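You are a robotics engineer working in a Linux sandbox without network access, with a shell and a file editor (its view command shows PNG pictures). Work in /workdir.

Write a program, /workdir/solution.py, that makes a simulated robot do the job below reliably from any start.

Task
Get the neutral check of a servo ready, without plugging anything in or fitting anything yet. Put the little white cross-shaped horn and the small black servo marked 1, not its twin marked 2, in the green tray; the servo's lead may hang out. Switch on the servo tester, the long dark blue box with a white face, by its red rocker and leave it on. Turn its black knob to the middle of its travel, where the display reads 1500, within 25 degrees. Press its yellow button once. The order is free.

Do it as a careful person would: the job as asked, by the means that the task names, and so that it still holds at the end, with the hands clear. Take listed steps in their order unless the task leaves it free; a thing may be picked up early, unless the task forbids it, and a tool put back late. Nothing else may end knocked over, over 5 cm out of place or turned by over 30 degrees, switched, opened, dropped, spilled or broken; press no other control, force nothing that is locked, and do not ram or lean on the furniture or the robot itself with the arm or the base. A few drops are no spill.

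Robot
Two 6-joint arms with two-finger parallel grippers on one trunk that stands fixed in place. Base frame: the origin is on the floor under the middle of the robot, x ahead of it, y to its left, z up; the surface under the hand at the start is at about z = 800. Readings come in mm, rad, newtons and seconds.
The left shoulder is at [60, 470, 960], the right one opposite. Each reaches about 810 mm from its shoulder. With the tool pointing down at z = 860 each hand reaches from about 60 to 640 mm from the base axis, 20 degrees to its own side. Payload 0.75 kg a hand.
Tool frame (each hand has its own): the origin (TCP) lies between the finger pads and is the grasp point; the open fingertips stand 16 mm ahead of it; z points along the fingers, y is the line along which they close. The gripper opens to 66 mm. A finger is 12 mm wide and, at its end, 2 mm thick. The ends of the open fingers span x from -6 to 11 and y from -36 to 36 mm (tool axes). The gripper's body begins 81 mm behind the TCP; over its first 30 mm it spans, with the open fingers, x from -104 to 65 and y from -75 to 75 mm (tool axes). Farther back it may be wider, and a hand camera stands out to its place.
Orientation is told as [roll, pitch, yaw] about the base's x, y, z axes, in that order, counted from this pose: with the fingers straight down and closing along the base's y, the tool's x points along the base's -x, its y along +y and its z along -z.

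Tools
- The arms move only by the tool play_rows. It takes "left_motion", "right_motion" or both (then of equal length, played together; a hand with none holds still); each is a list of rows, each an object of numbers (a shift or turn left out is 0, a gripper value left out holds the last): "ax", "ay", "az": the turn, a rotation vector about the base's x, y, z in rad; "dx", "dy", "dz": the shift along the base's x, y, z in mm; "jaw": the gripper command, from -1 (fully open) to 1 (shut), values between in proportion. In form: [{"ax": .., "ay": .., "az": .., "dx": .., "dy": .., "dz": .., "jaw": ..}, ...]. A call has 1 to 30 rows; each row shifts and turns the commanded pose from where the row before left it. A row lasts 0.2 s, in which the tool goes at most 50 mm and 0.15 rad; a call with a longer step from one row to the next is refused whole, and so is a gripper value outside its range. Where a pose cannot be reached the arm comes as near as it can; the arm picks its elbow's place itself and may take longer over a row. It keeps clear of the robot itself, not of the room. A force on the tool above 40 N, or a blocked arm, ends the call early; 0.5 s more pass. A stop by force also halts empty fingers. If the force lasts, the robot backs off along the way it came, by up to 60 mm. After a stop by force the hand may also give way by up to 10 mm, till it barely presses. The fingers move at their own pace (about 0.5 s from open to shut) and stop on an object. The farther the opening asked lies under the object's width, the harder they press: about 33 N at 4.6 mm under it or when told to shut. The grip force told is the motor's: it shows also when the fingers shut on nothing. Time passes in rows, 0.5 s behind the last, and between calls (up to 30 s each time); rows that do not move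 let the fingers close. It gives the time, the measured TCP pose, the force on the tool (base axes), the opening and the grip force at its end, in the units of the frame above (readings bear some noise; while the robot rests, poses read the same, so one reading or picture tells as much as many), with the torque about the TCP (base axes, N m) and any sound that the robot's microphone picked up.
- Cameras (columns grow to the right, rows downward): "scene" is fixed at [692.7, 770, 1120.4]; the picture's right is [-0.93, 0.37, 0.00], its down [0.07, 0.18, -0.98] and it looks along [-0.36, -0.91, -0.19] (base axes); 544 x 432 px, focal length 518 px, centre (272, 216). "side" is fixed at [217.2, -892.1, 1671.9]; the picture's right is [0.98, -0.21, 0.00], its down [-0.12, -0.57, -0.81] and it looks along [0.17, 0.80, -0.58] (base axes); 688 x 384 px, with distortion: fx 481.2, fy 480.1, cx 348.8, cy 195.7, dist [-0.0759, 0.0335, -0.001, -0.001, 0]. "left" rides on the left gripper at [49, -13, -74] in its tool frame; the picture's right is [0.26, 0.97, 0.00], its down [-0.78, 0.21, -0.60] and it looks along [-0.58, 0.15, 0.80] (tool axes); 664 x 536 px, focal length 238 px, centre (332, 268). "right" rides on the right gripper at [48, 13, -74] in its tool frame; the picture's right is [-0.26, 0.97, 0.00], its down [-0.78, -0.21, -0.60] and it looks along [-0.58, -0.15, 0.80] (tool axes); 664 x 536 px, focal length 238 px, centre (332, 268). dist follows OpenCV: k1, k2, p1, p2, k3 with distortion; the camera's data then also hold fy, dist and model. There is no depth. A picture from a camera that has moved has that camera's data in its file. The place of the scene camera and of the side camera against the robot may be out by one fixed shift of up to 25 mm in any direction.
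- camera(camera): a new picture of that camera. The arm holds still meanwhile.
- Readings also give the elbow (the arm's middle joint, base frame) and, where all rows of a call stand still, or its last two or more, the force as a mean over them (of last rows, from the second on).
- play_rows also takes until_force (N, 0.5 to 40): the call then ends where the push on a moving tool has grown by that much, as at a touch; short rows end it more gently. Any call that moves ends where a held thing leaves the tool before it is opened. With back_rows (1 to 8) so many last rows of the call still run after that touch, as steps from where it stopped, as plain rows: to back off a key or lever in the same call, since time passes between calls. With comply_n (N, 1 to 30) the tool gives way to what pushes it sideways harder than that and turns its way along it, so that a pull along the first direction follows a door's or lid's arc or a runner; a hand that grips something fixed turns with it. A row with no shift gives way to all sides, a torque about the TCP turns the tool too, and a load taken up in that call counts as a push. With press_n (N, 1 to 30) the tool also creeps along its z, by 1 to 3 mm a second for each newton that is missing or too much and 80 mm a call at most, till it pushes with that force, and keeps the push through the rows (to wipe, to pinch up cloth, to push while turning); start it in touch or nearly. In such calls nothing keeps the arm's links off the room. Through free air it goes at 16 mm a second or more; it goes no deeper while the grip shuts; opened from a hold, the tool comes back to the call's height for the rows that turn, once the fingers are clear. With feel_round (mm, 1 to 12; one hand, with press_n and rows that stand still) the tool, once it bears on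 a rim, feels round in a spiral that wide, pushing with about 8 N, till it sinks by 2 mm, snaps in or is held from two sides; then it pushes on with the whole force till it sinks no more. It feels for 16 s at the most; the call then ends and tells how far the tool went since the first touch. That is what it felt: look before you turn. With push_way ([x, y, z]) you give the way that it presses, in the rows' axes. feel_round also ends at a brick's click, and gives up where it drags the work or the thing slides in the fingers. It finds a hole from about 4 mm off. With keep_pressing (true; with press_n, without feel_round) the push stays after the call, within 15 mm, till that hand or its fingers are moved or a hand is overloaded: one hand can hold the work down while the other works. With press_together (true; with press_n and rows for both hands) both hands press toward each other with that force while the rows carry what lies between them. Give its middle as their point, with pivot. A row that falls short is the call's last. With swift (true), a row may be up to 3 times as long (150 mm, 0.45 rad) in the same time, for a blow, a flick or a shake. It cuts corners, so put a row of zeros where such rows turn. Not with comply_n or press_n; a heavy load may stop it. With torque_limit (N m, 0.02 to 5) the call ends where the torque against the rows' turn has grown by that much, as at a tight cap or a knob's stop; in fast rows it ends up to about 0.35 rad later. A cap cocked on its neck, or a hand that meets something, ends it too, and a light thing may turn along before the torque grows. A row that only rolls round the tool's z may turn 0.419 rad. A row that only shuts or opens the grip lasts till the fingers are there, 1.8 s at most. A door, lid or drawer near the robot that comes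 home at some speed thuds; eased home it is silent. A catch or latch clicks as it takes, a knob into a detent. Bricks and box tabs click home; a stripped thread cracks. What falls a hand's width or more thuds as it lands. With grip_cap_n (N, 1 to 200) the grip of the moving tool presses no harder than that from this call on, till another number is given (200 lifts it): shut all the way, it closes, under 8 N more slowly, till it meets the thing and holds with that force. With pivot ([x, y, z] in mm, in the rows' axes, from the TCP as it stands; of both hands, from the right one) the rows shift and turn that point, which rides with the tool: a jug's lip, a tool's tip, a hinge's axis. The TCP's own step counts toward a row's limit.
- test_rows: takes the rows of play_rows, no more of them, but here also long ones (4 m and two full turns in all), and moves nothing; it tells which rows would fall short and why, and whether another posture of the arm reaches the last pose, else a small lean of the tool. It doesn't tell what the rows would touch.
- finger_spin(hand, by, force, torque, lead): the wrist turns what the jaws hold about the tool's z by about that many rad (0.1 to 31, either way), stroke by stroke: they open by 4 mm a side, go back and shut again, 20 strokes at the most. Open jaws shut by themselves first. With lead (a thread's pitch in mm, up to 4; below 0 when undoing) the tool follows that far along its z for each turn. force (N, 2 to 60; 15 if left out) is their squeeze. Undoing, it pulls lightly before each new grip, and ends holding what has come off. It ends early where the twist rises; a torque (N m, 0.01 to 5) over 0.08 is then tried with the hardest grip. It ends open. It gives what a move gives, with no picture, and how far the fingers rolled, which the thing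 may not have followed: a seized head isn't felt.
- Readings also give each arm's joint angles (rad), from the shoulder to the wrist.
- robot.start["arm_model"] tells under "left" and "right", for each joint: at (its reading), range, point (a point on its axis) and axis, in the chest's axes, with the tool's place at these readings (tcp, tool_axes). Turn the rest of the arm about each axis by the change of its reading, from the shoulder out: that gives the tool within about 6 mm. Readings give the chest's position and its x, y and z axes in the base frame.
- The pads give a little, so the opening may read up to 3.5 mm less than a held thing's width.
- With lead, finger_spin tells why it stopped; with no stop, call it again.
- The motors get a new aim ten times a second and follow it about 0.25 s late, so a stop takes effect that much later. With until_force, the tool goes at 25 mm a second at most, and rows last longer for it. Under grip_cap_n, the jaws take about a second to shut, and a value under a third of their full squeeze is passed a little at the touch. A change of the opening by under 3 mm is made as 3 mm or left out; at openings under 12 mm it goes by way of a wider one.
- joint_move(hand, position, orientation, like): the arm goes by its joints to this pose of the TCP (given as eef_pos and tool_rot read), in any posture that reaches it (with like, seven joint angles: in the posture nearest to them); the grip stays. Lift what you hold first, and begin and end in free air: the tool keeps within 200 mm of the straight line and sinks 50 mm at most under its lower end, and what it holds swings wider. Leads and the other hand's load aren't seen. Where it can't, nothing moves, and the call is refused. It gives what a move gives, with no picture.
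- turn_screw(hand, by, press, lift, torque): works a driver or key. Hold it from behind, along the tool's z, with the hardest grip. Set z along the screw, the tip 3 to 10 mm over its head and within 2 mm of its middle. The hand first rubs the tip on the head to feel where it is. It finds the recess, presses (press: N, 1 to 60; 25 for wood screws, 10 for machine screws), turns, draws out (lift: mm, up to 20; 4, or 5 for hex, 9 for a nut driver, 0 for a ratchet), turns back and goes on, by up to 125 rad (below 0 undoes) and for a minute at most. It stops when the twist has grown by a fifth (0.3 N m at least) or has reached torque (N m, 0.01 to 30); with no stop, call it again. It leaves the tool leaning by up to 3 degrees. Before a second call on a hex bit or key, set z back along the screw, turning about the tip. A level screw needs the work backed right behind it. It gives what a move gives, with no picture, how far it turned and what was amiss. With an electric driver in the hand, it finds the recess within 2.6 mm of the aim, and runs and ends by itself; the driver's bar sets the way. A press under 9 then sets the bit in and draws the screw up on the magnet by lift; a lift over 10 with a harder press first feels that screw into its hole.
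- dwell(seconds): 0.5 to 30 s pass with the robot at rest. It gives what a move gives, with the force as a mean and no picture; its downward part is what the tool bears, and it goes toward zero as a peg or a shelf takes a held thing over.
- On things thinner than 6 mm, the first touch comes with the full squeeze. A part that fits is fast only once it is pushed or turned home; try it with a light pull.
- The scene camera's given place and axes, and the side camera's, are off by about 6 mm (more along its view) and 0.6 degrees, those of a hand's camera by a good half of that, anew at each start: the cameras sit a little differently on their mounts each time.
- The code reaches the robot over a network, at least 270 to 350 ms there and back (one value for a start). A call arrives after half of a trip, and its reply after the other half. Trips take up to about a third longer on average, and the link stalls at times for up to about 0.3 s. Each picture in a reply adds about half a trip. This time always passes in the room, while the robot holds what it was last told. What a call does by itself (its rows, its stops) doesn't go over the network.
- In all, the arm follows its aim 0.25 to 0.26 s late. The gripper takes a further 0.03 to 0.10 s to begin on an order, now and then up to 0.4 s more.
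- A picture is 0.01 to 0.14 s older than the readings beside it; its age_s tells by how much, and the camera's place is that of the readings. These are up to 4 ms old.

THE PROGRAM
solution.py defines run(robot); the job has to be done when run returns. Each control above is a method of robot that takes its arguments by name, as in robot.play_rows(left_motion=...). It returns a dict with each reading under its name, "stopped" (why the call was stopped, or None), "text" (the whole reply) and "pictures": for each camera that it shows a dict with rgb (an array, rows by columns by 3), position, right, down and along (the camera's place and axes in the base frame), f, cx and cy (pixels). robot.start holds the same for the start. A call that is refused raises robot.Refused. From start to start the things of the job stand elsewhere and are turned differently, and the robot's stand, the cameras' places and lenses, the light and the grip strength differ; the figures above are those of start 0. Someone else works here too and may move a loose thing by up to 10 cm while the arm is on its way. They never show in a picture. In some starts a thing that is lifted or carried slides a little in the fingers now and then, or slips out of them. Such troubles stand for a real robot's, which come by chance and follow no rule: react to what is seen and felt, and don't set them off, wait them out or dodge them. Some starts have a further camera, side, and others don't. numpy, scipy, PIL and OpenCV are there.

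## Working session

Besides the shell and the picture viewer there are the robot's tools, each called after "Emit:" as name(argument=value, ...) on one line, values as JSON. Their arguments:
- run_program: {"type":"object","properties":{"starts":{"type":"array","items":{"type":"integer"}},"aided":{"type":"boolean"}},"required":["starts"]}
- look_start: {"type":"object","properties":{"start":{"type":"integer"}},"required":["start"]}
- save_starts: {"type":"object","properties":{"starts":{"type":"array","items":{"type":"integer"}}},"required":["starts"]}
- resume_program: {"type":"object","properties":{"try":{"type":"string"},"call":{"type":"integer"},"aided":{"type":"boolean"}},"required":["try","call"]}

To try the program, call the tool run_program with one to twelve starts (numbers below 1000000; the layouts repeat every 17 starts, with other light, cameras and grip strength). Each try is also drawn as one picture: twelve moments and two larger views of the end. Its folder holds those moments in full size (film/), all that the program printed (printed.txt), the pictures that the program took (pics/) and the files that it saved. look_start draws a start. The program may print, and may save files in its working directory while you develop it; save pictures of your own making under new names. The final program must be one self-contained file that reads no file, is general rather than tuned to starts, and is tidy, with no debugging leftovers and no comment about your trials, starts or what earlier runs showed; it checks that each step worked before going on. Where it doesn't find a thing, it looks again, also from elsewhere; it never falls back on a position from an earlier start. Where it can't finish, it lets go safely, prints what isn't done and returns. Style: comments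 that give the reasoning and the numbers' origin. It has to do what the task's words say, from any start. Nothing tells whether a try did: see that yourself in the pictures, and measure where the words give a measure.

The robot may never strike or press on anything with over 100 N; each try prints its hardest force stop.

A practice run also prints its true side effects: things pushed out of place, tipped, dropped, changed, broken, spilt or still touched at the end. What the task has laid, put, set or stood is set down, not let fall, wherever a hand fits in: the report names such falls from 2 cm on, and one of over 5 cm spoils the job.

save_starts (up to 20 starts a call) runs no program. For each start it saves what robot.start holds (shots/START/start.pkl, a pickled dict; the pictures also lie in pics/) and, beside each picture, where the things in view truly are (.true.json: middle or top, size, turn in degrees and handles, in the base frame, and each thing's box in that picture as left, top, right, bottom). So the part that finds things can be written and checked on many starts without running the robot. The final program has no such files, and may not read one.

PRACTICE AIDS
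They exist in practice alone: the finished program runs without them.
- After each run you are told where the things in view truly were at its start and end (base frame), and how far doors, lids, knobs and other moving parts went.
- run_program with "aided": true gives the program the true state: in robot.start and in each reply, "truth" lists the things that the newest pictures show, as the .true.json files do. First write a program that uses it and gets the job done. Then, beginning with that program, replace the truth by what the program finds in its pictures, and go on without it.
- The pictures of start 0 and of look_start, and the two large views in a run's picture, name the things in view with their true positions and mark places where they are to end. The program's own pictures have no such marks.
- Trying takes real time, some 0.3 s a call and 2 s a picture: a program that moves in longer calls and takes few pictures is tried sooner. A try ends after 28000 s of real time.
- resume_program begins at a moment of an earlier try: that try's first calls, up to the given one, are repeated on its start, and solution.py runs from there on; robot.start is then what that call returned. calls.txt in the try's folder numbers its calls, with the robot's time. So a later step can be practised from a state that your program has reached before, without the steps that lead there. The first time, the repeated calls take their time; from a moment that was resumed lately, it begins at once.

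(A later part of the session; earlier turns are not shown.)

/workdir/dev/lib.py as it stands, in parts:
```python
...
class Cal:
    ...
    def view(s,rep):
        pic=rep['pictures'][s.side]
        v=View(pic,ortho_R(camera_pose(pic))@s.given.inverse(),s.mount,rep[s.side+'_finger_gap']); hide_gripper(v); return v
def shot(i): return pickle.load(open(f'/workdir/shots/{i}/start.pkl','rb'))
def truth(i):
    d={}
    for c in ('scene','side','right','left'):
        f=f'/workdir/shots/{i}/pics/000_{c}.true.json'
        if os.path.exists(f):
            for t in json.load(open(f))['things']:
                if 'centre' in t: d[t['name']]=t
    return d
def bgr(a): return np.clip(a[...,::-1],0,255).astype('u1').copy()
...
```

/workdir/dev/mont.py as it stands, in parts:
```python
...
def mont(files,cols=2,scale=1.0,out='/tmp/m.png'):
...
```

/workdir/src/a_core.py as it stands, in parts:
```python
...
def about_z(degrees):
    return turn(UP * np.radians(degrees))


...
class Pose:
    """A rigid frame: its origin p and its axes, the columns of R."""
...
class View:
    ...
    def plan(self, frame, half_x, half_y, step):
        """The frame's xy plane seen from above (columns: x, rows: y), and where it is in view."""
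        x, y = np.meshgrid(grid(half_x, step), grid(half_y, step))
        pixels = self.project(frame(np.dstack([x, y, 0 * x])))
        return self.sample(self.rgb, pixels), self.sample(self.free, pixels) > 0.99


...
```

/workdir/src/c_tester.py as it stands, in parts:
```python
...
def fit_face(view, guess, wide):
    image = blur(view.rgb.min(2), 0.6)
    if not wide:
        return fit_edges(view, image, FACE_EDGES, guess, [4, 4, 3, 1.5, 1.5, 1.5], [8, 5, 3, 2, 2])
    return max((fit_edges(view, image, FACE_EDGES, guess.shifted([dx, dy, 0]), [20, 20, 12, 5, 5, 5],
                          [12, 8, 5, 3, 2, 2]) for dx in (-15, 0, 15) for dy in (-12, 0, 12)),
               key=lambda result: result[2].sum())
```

```bash
cd /workdir && cat src/b_arm.py src/c_tester.py dev/rec.py dev/ex5.py dev/lib.py dev/mont.py dev/crop.py
```

```text
# --------------------------------------------------------------------------- the arms

# Measured on the arm, joint by joint from the waist to the wrist's roll. The shoulder's figures
# grow with the weight that it bears, that is, with the wrist's distance from it.
STIFFNESS = np.array([43.0, 265.0, 227.0, 78.0, 37.0, 10.4])              # N m per rad
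DEAD_BAND = np.array([2.3, 7.0, 6.0, 1.8, 4.5, 2.5]) / 1000               # rad of lead till it moves
SAG = np.array([0.0, 0.0, -6.0, 0.0, -2.0, 0.0]) / 1000                   # rad of lead for weight
SHOULDER_BAND, SHOULDER_SAG = 0.026e-3, -0.053e-3                         # rad per mm of distance
FULL_GAP = 66.0


class Arm:
    """One arm with its camera.

    The joints are soft and stick, so each move is planned in joint angles, given the lead that
    friction and weight ask for, and only then turned into rows. Poses passed in and out are true
    ones: the motors' reading plus the error (twist, offset) last measured in a picture.
    """

    def __init__(self, robot, side):
        self.robot, self.side = robot, side
        self.reading = robot.start
        model = robot.start["arm_model"][side]
        points = np.array(model["point"]) + robot.start["chest position"]
        self.shoulder, elbow, wrist = points[1], points[3], points[5]
        self.upper = np.linalg.norm(elbow - self.shoulder)
        self.fore = np.linalg.norm(wrist - elbow)
        self.hand = np.linalg.norm(np.array(model["tcp"]) - model["point"][5])
        self.crook = np.arccos((elbow - self.shoulder)[2] / self.upper) - model["at"][1]
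        self.mirror = np.array([-1, 1, 1, -1, 1, -1]) if side == "left" else np.ones(6)
        self.command = None                       # joint angles that the rows so far have led to
        self.trim = np.zeros(6)                   # lead that the joints ask for beyond the figures
        self.twist, self.offset = np.eye(3), np.zeros(3)
        self.jaw = -1.0
        self.told_mount = self.read_pose.inverse() @ camera_pose(robot.start["pictures"][side])
        self.told_mount.R = Rotation.from_matrix(self.told_mount.R).as_matrix()
        self.mount, self.mount_fit = self.told_mount, 0.0

    # ---- readings

    @property
    def joints(self):
        return np.delete(self.reading[self.side + "_joint angles"], 2) * self.mirror

    @property
    def read_pose(self):
        rotation = Rotation.from_euler("xyz", self.reading[self.side + "_tool_rot"]).as_matrix()
        return Pose(self.reading[self.side + "_eef_pos"], rotation @ FINGERS_DOWN)

    @property
    def pose(self):
        return self.corrected(self.read_pose)

    @property
    def tip(self):
        return self.pose(TIP)

    @property
    def gap(self):
        return self.reading[self.side + "_finger_gap"]

    def corrected(self, read):
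        return Pose(read.p + self.offset, self.twist @ read.R)

    def heading(self, point):
        return azimuth(np.asarray(point) - self.shoulder)

    # ---- kinematics

    def chain(self, q):
        """The tool's pose at these joint angles, with each joint's place and axis."""
        waist = turn(UP * q[0])
        fore = waist @ turn([0, q[1] + q[2], 0])
        rolled = fore @ turn(UP * q[3])
        tool = rolled @ turn([0, q[4], 0]) @ turn(UP * q[5])
        elbow = self.shoulder + self.upper * (waist @ turn([0, q[1] + self.crook, 0]))[:, 2]
        wrist = elbow + self.fore * fore[:, 2]
        places = np.array([self.shoulder, self.shoulder, elbow, wrist, wrist, wrist])
        axes = np.array([UP, waist[:, 1], waist[:, 1], fore[:, 2], rolled[:, 1], tool[:, 2]])
        return Pose(wrist + self.hand * tool[:, 2], tool), places, axes

    def solve(self, pose, spare=6.0):
        """Joint angles for a true pose (elbow up), or None if it is out of comfortable reach.

        spare: mm kept from the stretched arm, where friction would read as a great force.
        """
        tool = self.twist.T @ pose.R
        reach = pose.p - self.offset - self.hand * tool[:, 2] - self.shoulder
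        length = np.linalg.norm(reach)
        if not 170 < length < self.upper + self.fore - spare:
            return None
        rise = np.arccos((self.upper ** 2 + length ** 2 - self.fore ** 2) / (2 * self.upper * length))
        fall = np.arccos((self.fore ** 2 + length ** 2 - self.upper ** 2) / (2 * self.fore * length))
        waist, slope = np.arctan2(reach[1], reach[0]), np.arccos(reach[2] / length)
        shoulder = slope - rise - self.crook
        wrist = (turn(UP * waist) @ turn([0, slope + fall, 0])).T @ tool
        q = np.array([waist, shoulder, slope + fall - shoulder, np.arctan2(wrist[1, 2], wrist[0, 2]),
                      np.arccos(wrist[2, 2]), np.arctan2(wrist[2, 1], -wrist[2, 0])])
        # The joints' ranges less a margin, and a wrist that is neither straight nor flipped.
        fine = shoulder < 1.18 and abs(q[3]) < 1.7 and 0.15 < q[4] < 2.1 and abs(q[5]) < 2.98
        return q if fine else None

    def play_of_joints(self, q):
        """Each joint's dead band and sag in this posture."""
        distance = np.hypot(*(self.chain(q)[1][3] - self.shoulder)[:2]) * np.eye(6)[1]
        return DEAD_BAND + SHOULDER_BAND * distance, SAG + SHOULDER_SAG * distance

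    # ---- motion

    def sync(self):
        """Rows only shift the commanded pose, so first set it outright, to where the hand is."""
        self.command = self.solve(self.pose, 0)
        self.reading = self.robot.joint_move(hand=self.side, position=self.reading[self.side + "_eef_pos"],
                                             orientation=self.reading[self.side + "_tool_rot"])

    def play(self, goal, pace, jaw=None, rest=1, **options):
        """Lead the command to these joint angles at about pace mm a row, then rest some rows."""
        start, end = self.chain(self.command)[0], self.chain(goal)[0]
        count = int(max(np.linalg.norm(end.p - start.p) / pace, np.abs(goal - self.command).max() / 0.12)) + 1
        while True:
            path = [self.chain(q)[0] for q in np.linspace(self.command, goal, count + 1)]
            steps = np.array([np.r_[b.p - a.p, turn_between(a.R, b.R)] for a, b in zip(path, path[1:])])
            if (np.linalg.norm(steps.reshape(-1, 2, 3), axis=2) < [48, 0.14]).all():
                break
            count += 1 + count // 8
        self.jaw = self.jaw if jaw is None else jaw
        rows = [dict(zip(("dx", "dy", "dz", "ax", "ay", "az"), map(float, step)), jaw=self.jaw)
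                for step in np.vstack([steps, np.zeros((rest, 6))])]
        self.command = goal
        for first in range(0, len(rows), 30):
            self.reading = self.robot.play_rows(**{self.side + "_motion": rows[first:first + 30]}, **options)
            if self.reading["stopped"]:
                self.command = self.solve(self.pose, 0) if self.solve(self.pose, 0) is not None else self.joints
                return False
        return True

    def aim(self, pose):
        """The command that brings the joints from where they are to a true pose."""
        goal = self.solve(pose, 3)
        if goal is None:
            raise Failed(f"the {self.side} hand cannot reach {pose.p.round()}")
        band, sag = self.play_of_joints(goal)
        # A joint within a count of its encoder (1.5 mrad) is left alone, inside its dead band.
        way = np.clip((goal - self.joints) / 0.002, -1, 1)
        return goal + sag + self.trim + way * band

    def move(self, pose, pace=40.0, jaw=None, free=True):
        """One move to a true pose; free says that the hand touches nothing on the way."""
        if self.command is None:
            self.sync()
        before = self.joints
        done = self.play(self.aim(pose), pace, jaw)
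        if done and free:
            # A joint that has moved trails by its dead band; one that stuck lies within it.
            band, sag = self.play_of_joints(self.joints)
            extra, moved = self.command - self.joints - sag, self.joints - before
            shown = np.where(np.abs(moved) > 0.004, extra - np.sign(moved) * band,
                             np.clip(self.trim, extra - band, extra + band))
            self.trim += 0.5 * (np.clip(shown, -0.03, 0.03) - self.trim)
        return done

    def lead_for(self, point, force):
        """The extra lead that makes the soft joints push with this force at a point of the tool."""
        tool, places, axes = self.chain(self.joints)
        return np.cross(axes, tool(point) - places) @ force / 1000 / STIFFNESS

    def grip(self, gap, **options):
        self.play(self.command, 40, float(np.clip(1 - 2 * gap / FULL_GAP, -1, 1)), rest=3, **options)

    def settle(self, pose, within=1.5, pace=20.0, tries=5):
        """Move, and correct until the fingertips are that near. Returns what is left, in mm."""
        for _ in range(tries):
            self.move(pose, pace)
            miss = np.linalg.norm(self.tip - pose(TIP))
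            if miss < within:
                break
        return miss

    # ---- camera

    def look(self, picture=None):
        picture = picture or self.robot.camera(camera=self.side)["pictures"][self.side]
        told = camera_pose(picture)
        told.R = Rotation.from_matrix(told.R).as_matrix()
        view = View(picture, self.corrected(told @ self.told_mount.inverse()), self.mount, self.gap)
        if self.mount_fit < 0.9 and self.gap > FULL_GAP - 2:
            mount, fit = fit_mount(view)
            if fit > max(self.mount_fit, 0.6):
                view.mount, self.mount, self.mount_fit = mount, mount, fit
        hide_gripper(view)
        return view

    def learn(self, view, seen, true):
        """Update the reading's error from a thing that the view put at one pose and is at another."""
        tool = true @ seen.inverse() @ view.tool
        self.twist = tool.R @ view.tool.R.T @ self.twist
        self.offset = self.offset + tool.p - view.tool.p
        view.tool = tool


def tips_at(point, rotation, part=TIP):
    """The tool pose that has the fingertips' middle, or another part, at this point."""
    return Pose(np.asarray(point) - rotation @ part, rotation)


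def jaw_for(gap):
    return 1 - 2 * gap / FULL_GAP


# --------------------------------------------------------------------------- the tester

BENCH = 800.0
FACE_HEIGHT = 26.3
ROCKER_ON = np.array([20.5, 84.0, 8.3])
BUTTON = np.array([-3.7, 50.0, 6.0])
KNOB = np.array([17.3, -60.0, 0.0])
FACE_EDGES = np.concatenate([rectangle(-48.4, 48.4, -98.5, 98.5, 0, -1),
                             rectangle(-45.2, -19.1, -95.6, 95.4, 0, 1),
                             rectangle(9.6, 35.5, -7.6, 66.8, 0, 1, 2.5),
                             rectangle(1.6, 27.4, 75.7, 92.7, 0.7, 1, 2.5)])


def fit_face(view, guess, wide):
    image = blur(view.rgb.min(2), 0.6)
    if not wide:
        return fit_edges(view, image, FACE_EDGES, guess, [4, 4, 3, 1.5, 1.5, 1.5], [8, 5, 3, 2, 2])
    return max((fit_edges(view, image, FACE_EDGES, guess.shifted([dx, dy, 0]), [20, 20, 12, 5, 5, 5],
                          [12, 8, 5, 3, 2, 2]) for dx in (-15, 0, 15) for dy in (-12, 0, 12)),
               key=lambda result: result[2].sum())

import pickle as _pk
class Rec:
    """dev only: records every call"""
    def __init__(s,robot):
        s.r=robot; s.log=[]; s.start=robot.start; s.Refused=robot.Refused; s.last=robot.start; s.f=open('notes.txt','w')
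    def __getattr__(s,name):
        def call(**kw):
            rep=getattr(s.r,name)(**kw)
            s.last={**{k:v for k,v in s.last.items() if k not in('pictures','truth','arm_model')},**rep}
            s.log.append((name,kw,s.last))
            if rep.get('stopped'): s.note('STOPPED',len(s.log),rep['stopped'])
            for l in rep['text'].split('\n'):
                if 'sound' in l or 'heard' in l: s.note('SOUND',len(s.log),l)
            return rep
        return call
    def note(s,*a): print(f'[{len(s.log)}]',*a,file=s.f,flush=True)
    def save(s): _pk.dump((s.start,s.log),open('log.pkl','wb'))
def thing(rep,name):
    return [x for x in rep['truth'] if x['name']==name and 'centre' in x][0]
np.set_printoptions(suppress=True,linewidth=200,precision=1)
def run(robot):
    r=Rec(robot)
    try:
        L=Arm(r,'left'); L.look(r.start['pictures']['left'])
        k=thing(r.start,'pulse knob')['centre']; T=Pose([k[0]-17,k[1]+60,BENCH+FACE_HEIGHT])
        def see(wide=False):
            v=L.look(); P,seen,fits=fit_face(v,T,wide); L.learn(v,P,T); r.note('see',fits.sum(),seen.sum(),L.offset,np.degrees(Rotation.from_matrix(L.twist).as_rotvec()))
        def st(T_,**kw):
            n=len(r.log); m=L.settle(T_,**kw); r.note('settle',len(r.log)-n,L.tip-T_(TIP),np.degrees(turn_between(T_.R,L.pose.R)),'trim',L.trim*1000,'F',L.reading['left_force'])
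        def tr(n):
            try: return thing(r.last,n)['now']
            except Exception: return None
        def view():
            p=T([-60,30,110]); L.move(tips_at(p,attitude(-10,22))); see(True)
        view()
        CORNER=np.array([9,0,16.6])
        def press(pt,name,forces):
            h=L.heading(pt)
            for lean in range(20,60,2):
                R=attitude(h,lean)
                if all(L.solve(tips_at(pt+[0,0,dz],R,CORNER),25) is not None for dz in(0,40)): break
            r.note('lean',lean)
            L.move(tips_at(pt+[0,0,45],R,CORNER),jaw=1); see()
            st(tips_at(pt+[0,0,15],R,CORNER)); see()
            st(tips_at(pt+[0,0,4],R,CORNER)); see()
            L.move(tips_at(pt,R,CORNER),10,free=False); r.note('touch',L.pose(CORNER)-pt)
            q0=L.command.copy(); d=L.lead_for(CORNER,-UP)
            for F in forces:
                ok=L.play(q0+d*F,10,rest=2); L.look(); r.note('F',F,L.pose(CORNER)-pt,L.reading['left_force'],tr(name))
                if not ok: break
            L.move(tips_at(pt+[0,0,45],R,CORNER),free=False); L.look()
        press(T(ROCKER_ON),'tester power switch',(1,2,3,4,6,8,11,15))
        L.grip(66); view()
        kp=T(KNOB)+[0,0,10]; h=L.heading(kp); PAD=np.array([4,0,12.])
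        for stroke in range(2):
            half=17
            for lean in range(20,58,1):
                if all(L.solve(tips_at(kp+[0,0,dz],attitude(h+a,lean),PAD),14) is not None for a in(-half,0,half) for dz in(0,25)): break
            r.note('lean',lean); R=attitude(h+half,lean)
            L.move(tips_at(kp+[0,0,50],R,PAD),jaw=jaw_for(38)); see()
            st(tips_at(kp+[0,0,22],R,PAD)); see()
            st(tips_at(kp,R,PAD)); see()
            L.grip(0,grip_cap_n=15); L.look(); r.note('gap',L.gap,tr('pulse knob'))
            for a in np.linspace(half,-half,5)[1:]:
                TT=tips_at(kp,attitude(h+a,lean),PAD); L.move(TT,20,free=False); L.look(); r.note('turn',a,L.pose(PAD)-kp,np.degrees(turn_between(TT.R,L.pose.R)),L.reading['left_force'],L.joints,L.gap,tr('pulse knob'))
            L.grip(38); L.move(TT.shifted([0,0,35]),free=False); L.look(); r.note('knob',tr('pulse knob'))
            L.move(tips_at(kp+[-20,15,70],attitude(h,lean-8),PAD)); L.look()
        L.grip(66); view()
        press(T(BUTTON),'centre button',(1,2,3,4,6,8,11,15))
        L.grip(66); view()
    finally: r.save()
import sys,pickle,glob,json,os
sys.path.insert(0,'/workdir/dev')
for f in sorted(glob.glob('/workdir/src/[a-x]_*.py')): exec(compile(open(f).read(),f,'exec'))
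from mont import mont
np.set_printoptions(suppress=True,linewidth=200,precision=2)
def rd_tool(rep,side): return Pose(rep[side+'_eef_pos'],Rotation.from_euler('xyz',rep[side+'_tool_rot']).as_matrix()@FINGERS_DOWN)
def ortho_R(P): return Pose(P.p,Rotation.from_matrix(P.R).as_matrix())
class Cal:
    def __init__(s,start,side):
        s.side=side; pic=start['pictures'][side]; tool=rd_tool(start,side)
        s.given=ortho_R(tool.inverse()@camera_pose(pic))
        s.mount,s.q=fit_mount(View(pic,tool,s.given,start[side+'_finger_gap']))
    def view(s,rep):
        pic=rep['pictures'][s.side]
        v=View(pic,ortho_R(camera_pose(pic))@s.given.inverse(),s.mount,rep[s.side+'_finger_gap']); hide_gripper(v); return v
def shot(i): return pickle.load(open(f'/workdir/shots/{i}/start.pkl','rb'))
def truth(i):
    d={}
    for c in ('scene','side','right','left'):
        f=f'/workdir/shots/{i}/pics/000_{c}.true.json'
        if os.path.exists(f):
            for t in json.load(open(f))['things']:
                if 'centre' in t: d[t['name']]=t
    return d
def bgr(a): return np.clip(a[...,::-1],0,255).astype('u1').copy()
def draw(v,pose,edges,seen=None,fits=None,s=2,box=None):
    im=cv2.resize(bgr(v.rgb*(0.6+0.4*v.free[...,None])),None,fx=s,fy=s,interpolation=cv2.INTER_CUBIC)
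    px=v.project(pose(edges[:,0]))
    for k,u in enumerate(px):
        c=(255,0,0) if seen is not None and not seen[k] else (0,255,0) if fits is None or fits[k] else (0,0,255)
        cv2.circle(im,tuple(np.round((u+.5)*s-.5).astype(int)),1,c,-1)
    if box:
        c=np.clip(np.median(px,0),box,[664-box[0],536-box[1]]).astype(int)
        im=im[(c[1]-box[1])*s:(c[1]+box[1])*s,(c[0]-box[0])*s:(c[0]+box[0])*s]
    return im
import sys,cv2,numpy as np
def mont(files,cols=2,scale=1.0,out='/tmp/m.png'):
    ims=[cv2.imread(f) if isinstance(f,str) else f for f in files]
    for f,im in zip(files,ims):
        if isinstance(f,str): cv2.putText(im,'/'.join(f.split('/')[-3::2])[:-4],(5,15),0,0.5,(0,255,255),1)
    h=max(i.shape[0] for i in ims); w=max(i.shape[1] for i in ims)
    rows=-(-len(ims)//cols); M=np.zeros((rows*h,cols*w,3),np.uint8)
    for k,im in enumerate(ims):
        if im.ndim==2: im=cv2.cvtColor(im,cv2.COLOR_GRAY2BGR)
        M[k//cols*h:k//cols*h+im.shape[0],k%cols*w:k%cols*w+im.shape[1]]=im
    if scale!=1: M=cv2.resize(M,None,fx=scale,fy=scale,interpolation=cv2.INTER_AREA if scale<1 else cv2.INTER_CUBIC)
    cv2.imwrite(out,M)
if __name__=='__main__':
    mont(sys.argv[4:],int(sys.argv[2]),float(sys.argv[3]),sys.argv[1])
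import sys,cv2
f,x0,y0,x1,y1,s,out=sys.argv[1:]
im=cv2.imread(f)[int(y0):int(y1),int(x0):int(x1)]
cv2.imwrite(out,cv2.resize(im,None,fx=float(s),fy=float(s),interpolation=cv2.INTER_CUBIC))
```

```bash
cd /workdir && cat runs/006_start0/notes.txt | cut -c1-200 | head -120; P=runs/006_start0/pics; python3 dev/mont.py /tmp/m.png 3 0.9 $P/003_left.png $P/034_left.png $P/038_left.png $P/068_left.png $P/095_left.png $P/131_left.png
```

```text
[3] see 323 330 [-1.  -2.9  3.5] [-0.5  0.1  2.1]
[3] lean 30
[5] see 199 225 [-1.1 -1.   3.1] [-0.7 -0.   1.9]
[7] settle 2 [0.5 1.1 0.3] [-0.1 -0.  -0. ] trim [-2.  -0.7  3.7  5.8 -5.1 -7.7] F [-9.8, 4.3, 1.7]
[8] see 186 215 [-1.  -0.8  2.7] [-0.9  0.3  1.9]
[9] settle 1 [ 0.5 -0.3 -0.4] [ 0.1 -0.1  0.3] trim [-1.8 -2.2  6.   3.  -5.8 -4. ] F [6.7, -1.4, 6.1]
[10] see 179 201 [-0.9 -1.1  2.5] [-0.8  0.1  1.9]
[11] SOUND 11 heard: click
[11] touch [ 0.4 -0.3 -1.2]
[13] F 1 [ 0.1 -0.3 -1.1] [-8.3, 2.9, 2.4] 24.0
[15] F 2 [-0.  -0.2 -1. ] [-13.9, 5.5, 2.6] 24.0
[17] F 3 [-0.3  0.  -1.1] [4.8, -1.6, 8.2] 24.0
[19] F 4 [-0.2  0.1 -1.1] [-7.9, 3.6, 5.7] 24.0
[21] F 6 [-0.3  0.2 -1.1] [4.7, -2.1, 9.0] 24.0
[23] F 8 [-0.3  0.2 -1.1] [1.3, -0.5, 7.9] 24.0
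[25] F 11 [-0.4  0.3 -1. ] [-2.3, 0.8, 10.0] 24.0
[27] F 15 [-0.5  0.5 -1. ] [26.0, -8.4, 16.3] 24.0
[32] see 326 329 [-1.  -2.7  3.5] [-0.6  0.   2.1]
[32] lean 47
[34] see 152 155 [-1.2 -2.7  2.4] [-1.5  0.1  1.5]
[37] settle 3 [0.6 0.3 1.1] [-0.1 -0.2  0.3] trim [-1.7  1.   5.2  6.5 -6.3 -5.4] F [25.9, -19.2, -3.9]
[38] see 157 166 [-1.  -2.4  2.5] [-1.6  0.1  1.5]
[40] settle 2 [ 0.2 -0.1 -1.1] [ 0.   0.1 -0.2] trim [-1.7  1.2  0.8  6.9 -5.7 -8.6] F [-25.3, 19.9, 2.8]
[41] see 160 195 [-1.5 -2.5  2.5] [-1.7  0.1  1.4]
[43] gap 21.5 68.7
[45] turn 8.5 [-0.9 -0.9 -1.7] [ 0.1 -0.2 -0.1] [23.5, -17.0, -5.0] [-0.6  1.1  0.8  0.3  0.5 -0.3] 21.5 77.2
[47] turn 0.0 [-0.8 -1.2 -2. ] [0.3 0.  0.1] [11.6, -8.6, -6.3] [-0.5  1.1  0.8  0.   0.5  0. ] 21.5 85.7
[49] turn -8.5 [-0.7 -1.2 -1.5] [ 0.2 -0.2 -0. ] [-30.2, 15.0, 3.4] [-0.5  1.1  0.7 -0.3  0.6  0.4] 21.5 94.5
[51] turn -17.0 [-0.7 -1.3 -1.5] [ 0.2 -0.1  0.1] [-6.6, 1.8, 3.6] [-0.5  1.1  0.6 -0.4  0.7  0.7] 21.5 103.2
[54] knob 103.4
[56] lean 48
[58] see 151 156 [-1.1 -2.4  2.7] [-1.6 -0.1  1.5]
[61] settle 3 [ 0.1 -0.2  0.6] [-0.1 -0.1  0.1] trim [-2.2  1.1 -2.2  2.2 -1.3 -1.9] F [-21.9, 16.2, 2.0]
[62] see 157 166 [-1.4 -2.5  2.7] [-1.7  0.1  1.4]
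[64] settle 2 [ 0.6 -0.7  1.1] [-0.1 -0.1  0.2] trim [-2.2  1.1  4.2  5.5 -4.2 -3.6] F [5.3, -3.0, 0.0]
[65] see 157 196 [-1.4 -2.4  2.7] [-1.7  0.2  1.3]
[67] gap 21.5 103.7
[69] turn 8.5 [-0.  -0.8 -0.1] [ 0.1 -0.2 -0.1] [28.4, -19.7, -4.9] [-0.6  1.1  0.8  0.3  0.5 -0.3] 21.1 112.1
[71] turn 0.0 [-0.1 -1.1 -0.1] [ 0.2 -0.2  0.1] [28.8, -18.2, -7.2] [-0.5  1.   0.8  0.   0.5  0. ] 21.1 120.3
[73] turn -8.5 [-0.5 -1.5  0.1] [ 0.1 -0.4 -0.1] [-21.2, 9.0, 2.4] [-0.5  1.1  0.8 -0.3  0.5  0.4] 21.1 129.0
[75] turn -17.0 [-0.3 -1.7  0.3] [ 0.4 -0.   0.1] [-19.1, 8.1, 5.1] [-0.5  1.1  0.7 -0.5  0.6  0.7] 21.1 137.6
[78] knob 137.9
[83] see 326 329 [-1.2 -2.4  3.3] [-0.7 -0.1  2.1]
[83] lean 28
[85] see 302 313 [-0.9 -1.6  2.9] [-0.6  0.1  2. ]
[86] settle 1 [-0.3 -0.5  1. ] [-0.  -0.2 -0. ] trim [-1.3 -4.  10.8  1.3 -4.4 -4.7] F [5.8, -1.9, 5.2]
[87] see 268 283 [-0.8 -1.6  2.7] [-0.7  0.   2. ]
[88] settle 1 [-1.1 -0.3 -0.7] [-0.  -0.1 -0. ] trim [-1.3 -2.   5.9  0.8 -1.5 -3.5] F [6.3, -2.3, 6.3]
[89] see 219 238 [-1.  -1.7  2.9] [-0.6  0.3  2.1]
[90] touch [-1.3 -0.3  0.1]
[91] SOUND 91 heard: click
[92] F 1 [-1.  -0.2 -0.9] [2.2, -0.6, 6.8] 2.0
[94] F 2 [-0.9 -0.2 -1.1] [-5.8, 2.0, 6.1] 2.0
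[96] F 3 [-1.  -0.2 -1. ] [-16.5, 7.0, 4.7] 2.0
[98] F 4 [-0.8 -0.2 -1.2] [21.9, -10.1, 11.6] 2.0
[100] F 6 [-1.2 -0.1 -1. ] [3.6, -2.4, 8.3] 2.0
[102] F 8 [-1.2  0.  -1.2] [10.4, -4.8, 11.4] 2.0
[104] F 11 [-1.6  0.1 -1.1] [-4.7, 1.7, 10.6] 2.0
[106] F 15 [-2.1  0.4 -1.2] [30.3, -14.1, 18.0] 2.0
[111] see 326 329 [-1.  -2.4  3.9] [-0.6  0.1  2.1]
```

View /tmp/m.png

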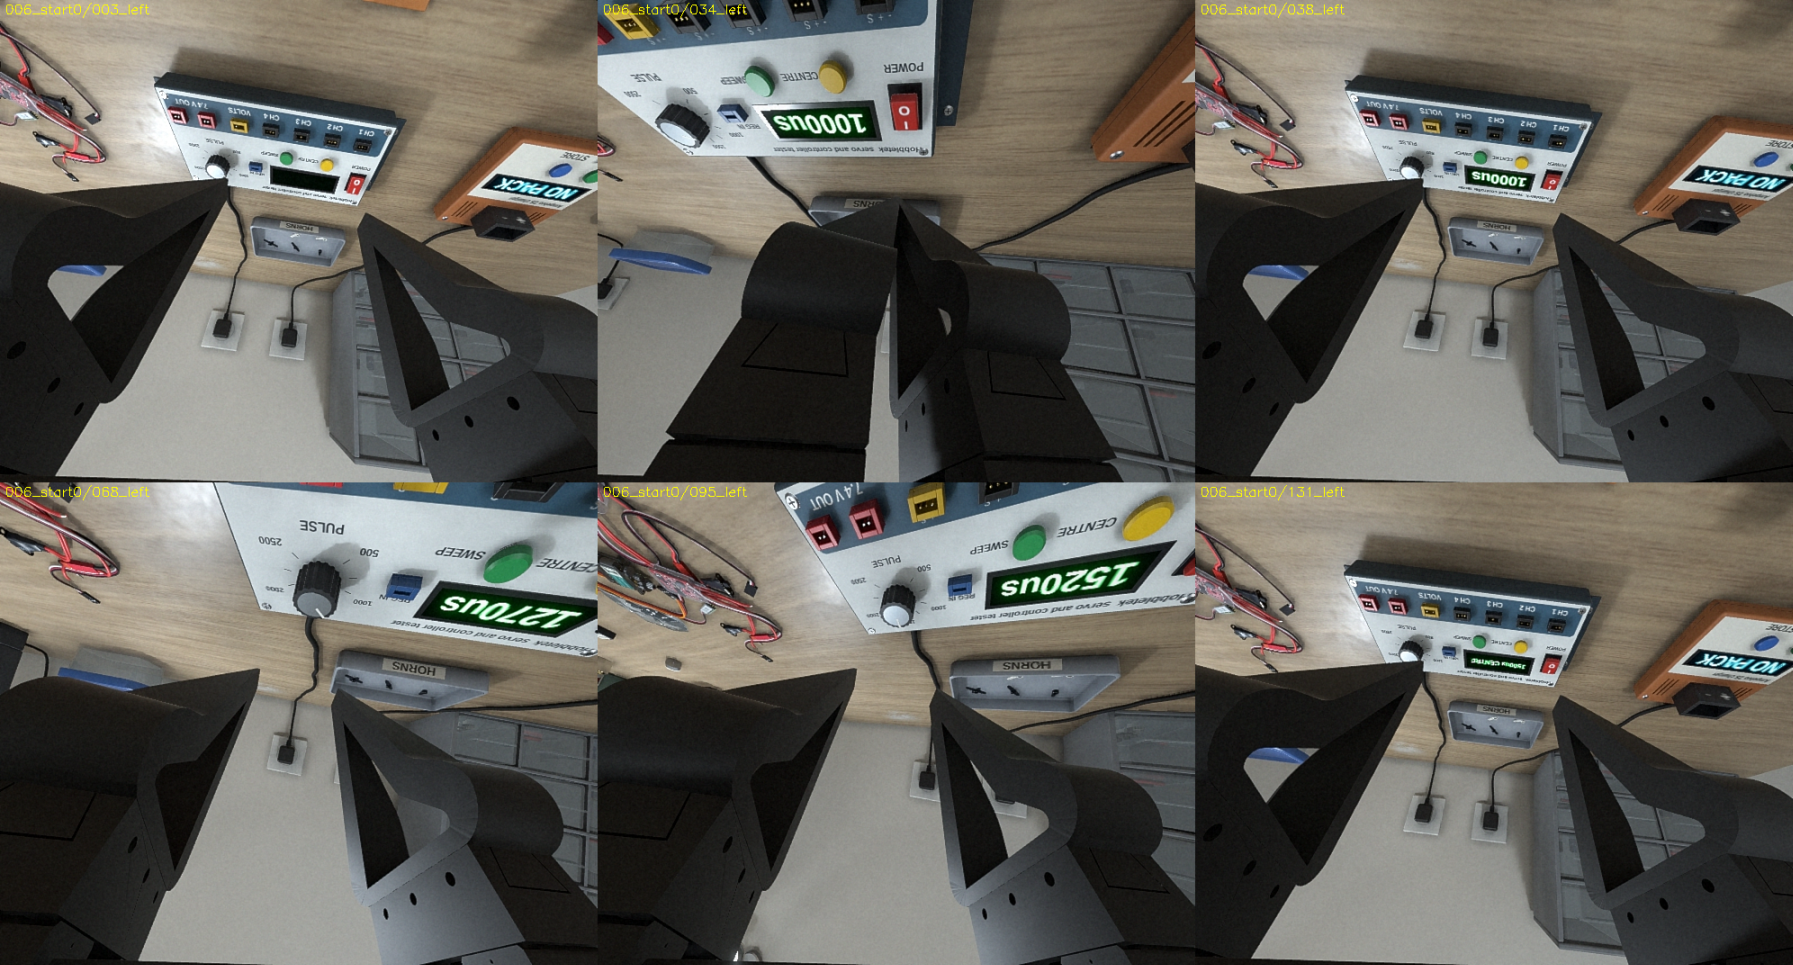

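```bash
cd /workdir && cat > dev/t11.py <<'EOF'
from lib import *
start,log=pickle.load(open('/workdir/runs/006_start0/log.pkl','rb'))
cal=Cal(start,'left'); T=Pose([670,155,826.3])
k=[x for x in start['truth'] if x['name']=='pulse knob' and 'centre' in x][0]['centre']; T=Pose([k[0]-17,k[1]+60,826.3])
ims=[]
for n,(name,kw,rep) in enumerate(log):
    if name!='camera': continue
    v=cal.view(rep); P,seen,fits=fit_face(v,T,True)
    D=P@Pose([22.5,29.6,0],about_z(-90))
    im,ok=v.plan(D,40,15,0.2)
    im=bgr(im*(0.5+0.5*ok[...,None]))[::-1].copy()
    now=[x for x in rep['truth'] if x['name']=='pulse knob' and 'now' in x]
    cv2.putText(im,f'{n} {fits.sum()} {now[0]["now"] if now else ""}',(2,10),0,0.4,(0,255,255),1)
    if n>10: ims.append(im)
mont(ims[:48],4,1.0)
EOF
cd dev && python3 t11.py; fc-list | head -30; python3 -c "import PIL; print(PIL.__version__); import cv2; print(cv2.__version__)"
```

```text
12.3.0
4.12.0bash: fc-list: command not found
```

View /tmp/m.png

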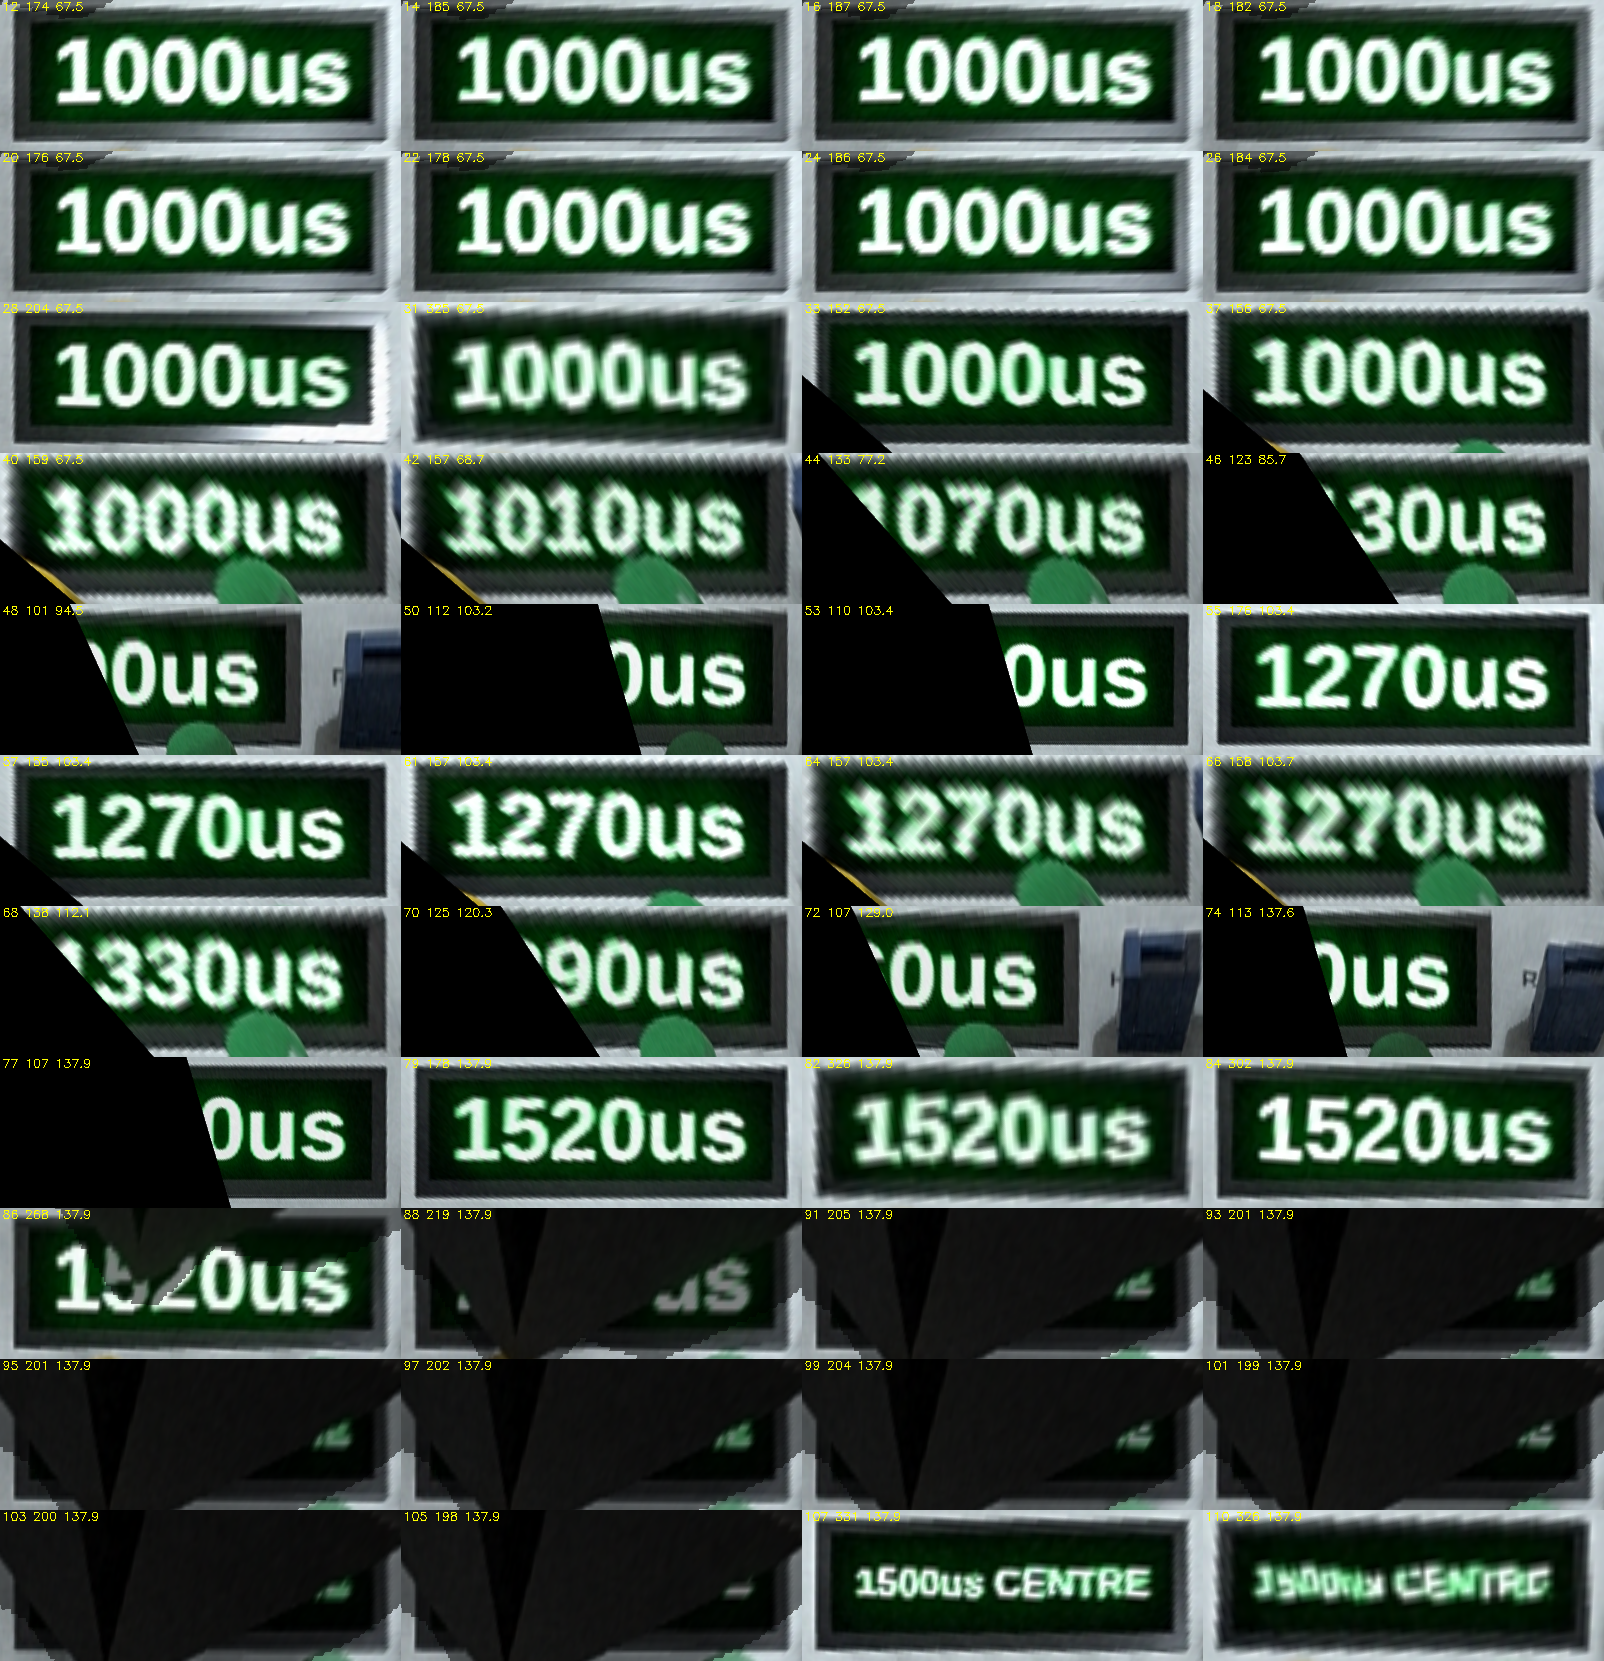

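```bash
cd /workdir && python3 dev/mont.py /tmp/m.png 3 0.95 shots/0/pics/000_left.png shots/0/pics/000_right.png shots/0/pics/000_scene.png shots/6/pics/000_left.png shots/6/pics/000_right.png shots/8/pics/000_left.png; P=runs/002_start0/pics; python3 dev/mont.py /tmp/m2.png 3 0.95 $P/030_right.png $P/032_right.png $P/035_right.png $P/040_right.png $P/004_left.png $P/007_left.png; python3 - <<'EOF'
import sys; sys.path.insert(0,'/workdir/dev')
from lib import *
for i in range(17):
    t=truth(i); s=shot(i)
    h=[v for k,v in t.items() if 'cross' in k.lower() and 'white' in k.lower() or k=='servo horn']
    if i==0: print(list(t))
    print(i,np.round(s['left_eef_pos']),np.round(s['right_eef_pos']),np.round(s['chest position']),'side' in s['pictures'])
EOF
```

```text
['cross servo horn', 'number one micro servo', 'passed parts tray', 'tester power switch', 'pulse knob', 'centre button', 'brass standoff', 'servo holder', 'power bank', 'battery pack', 'cable tie', 'small nylon gear', 'motor wire', 'big speed controller']
0 [ 315.  164. 1057.] [ 279.  -79. 1056.] [  0.   0. 960.] True
1 [ 287.  209. 1137.] [ 278.  -81. 1056.] [ -0.  -0. 960.] True
2 [ 339.  306. 1108.] [ 290.   -1. 1055.] [  0.  -0. 960.] True
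3 [ 293.  200. 1133.] [ 287.  -45. 1056.] [ -0.  -0. 960.] True
4 [ 285.  211. 1130.] [ 284.  -57. 1055.] [ -0.  -0. 960.] True
5 [ 329.  259. 1090.] [ 278.  -84. 1057.] [  0.   0. 960.] True
6 [ 314.  165. 1057.] [ 271. -104. 1084.] [  0.  -0. 960.] True
7 [ 359.  216. 1057.] [ 283.  -61. 1055.] [  0.   0. 960.] True
8 [ 338.  247. 1080.] [ 290.   -1. 1054.] [ -0.  -0. 960.] True
9 [ 324.  266. 1109.] [ 283.  -64. 1056.] [ -0.   0. 960.] True
10 [ 348.  233. 1088.] [ 286.  -41. 1055.] [ -0.  -0. 960.] True
11 [ 390.  309. 1058.] [ 288.  -31. 1055.] [  0.  -0. 960.] True
12 [ 315.  275. 1113.] [ 288.  -38. 1055.] [ -0.  -0. 960.] True
13 [ 331.  296. 1160.] [ 288.  -37. 1055.] [  0.  -0. 960.] True
14 [ 320.  270. 1135.] [ 288.  -33. 1078.] [ -0.  -0. 960.] True
15 [ 357.  219. 1057.] [ 287.  -38. 1056.] [  0.   0. 960.] True
16 [ 299.  190. 1139.] [ 286.  -46. 1055.] [  0.  -0. 960.] True
```

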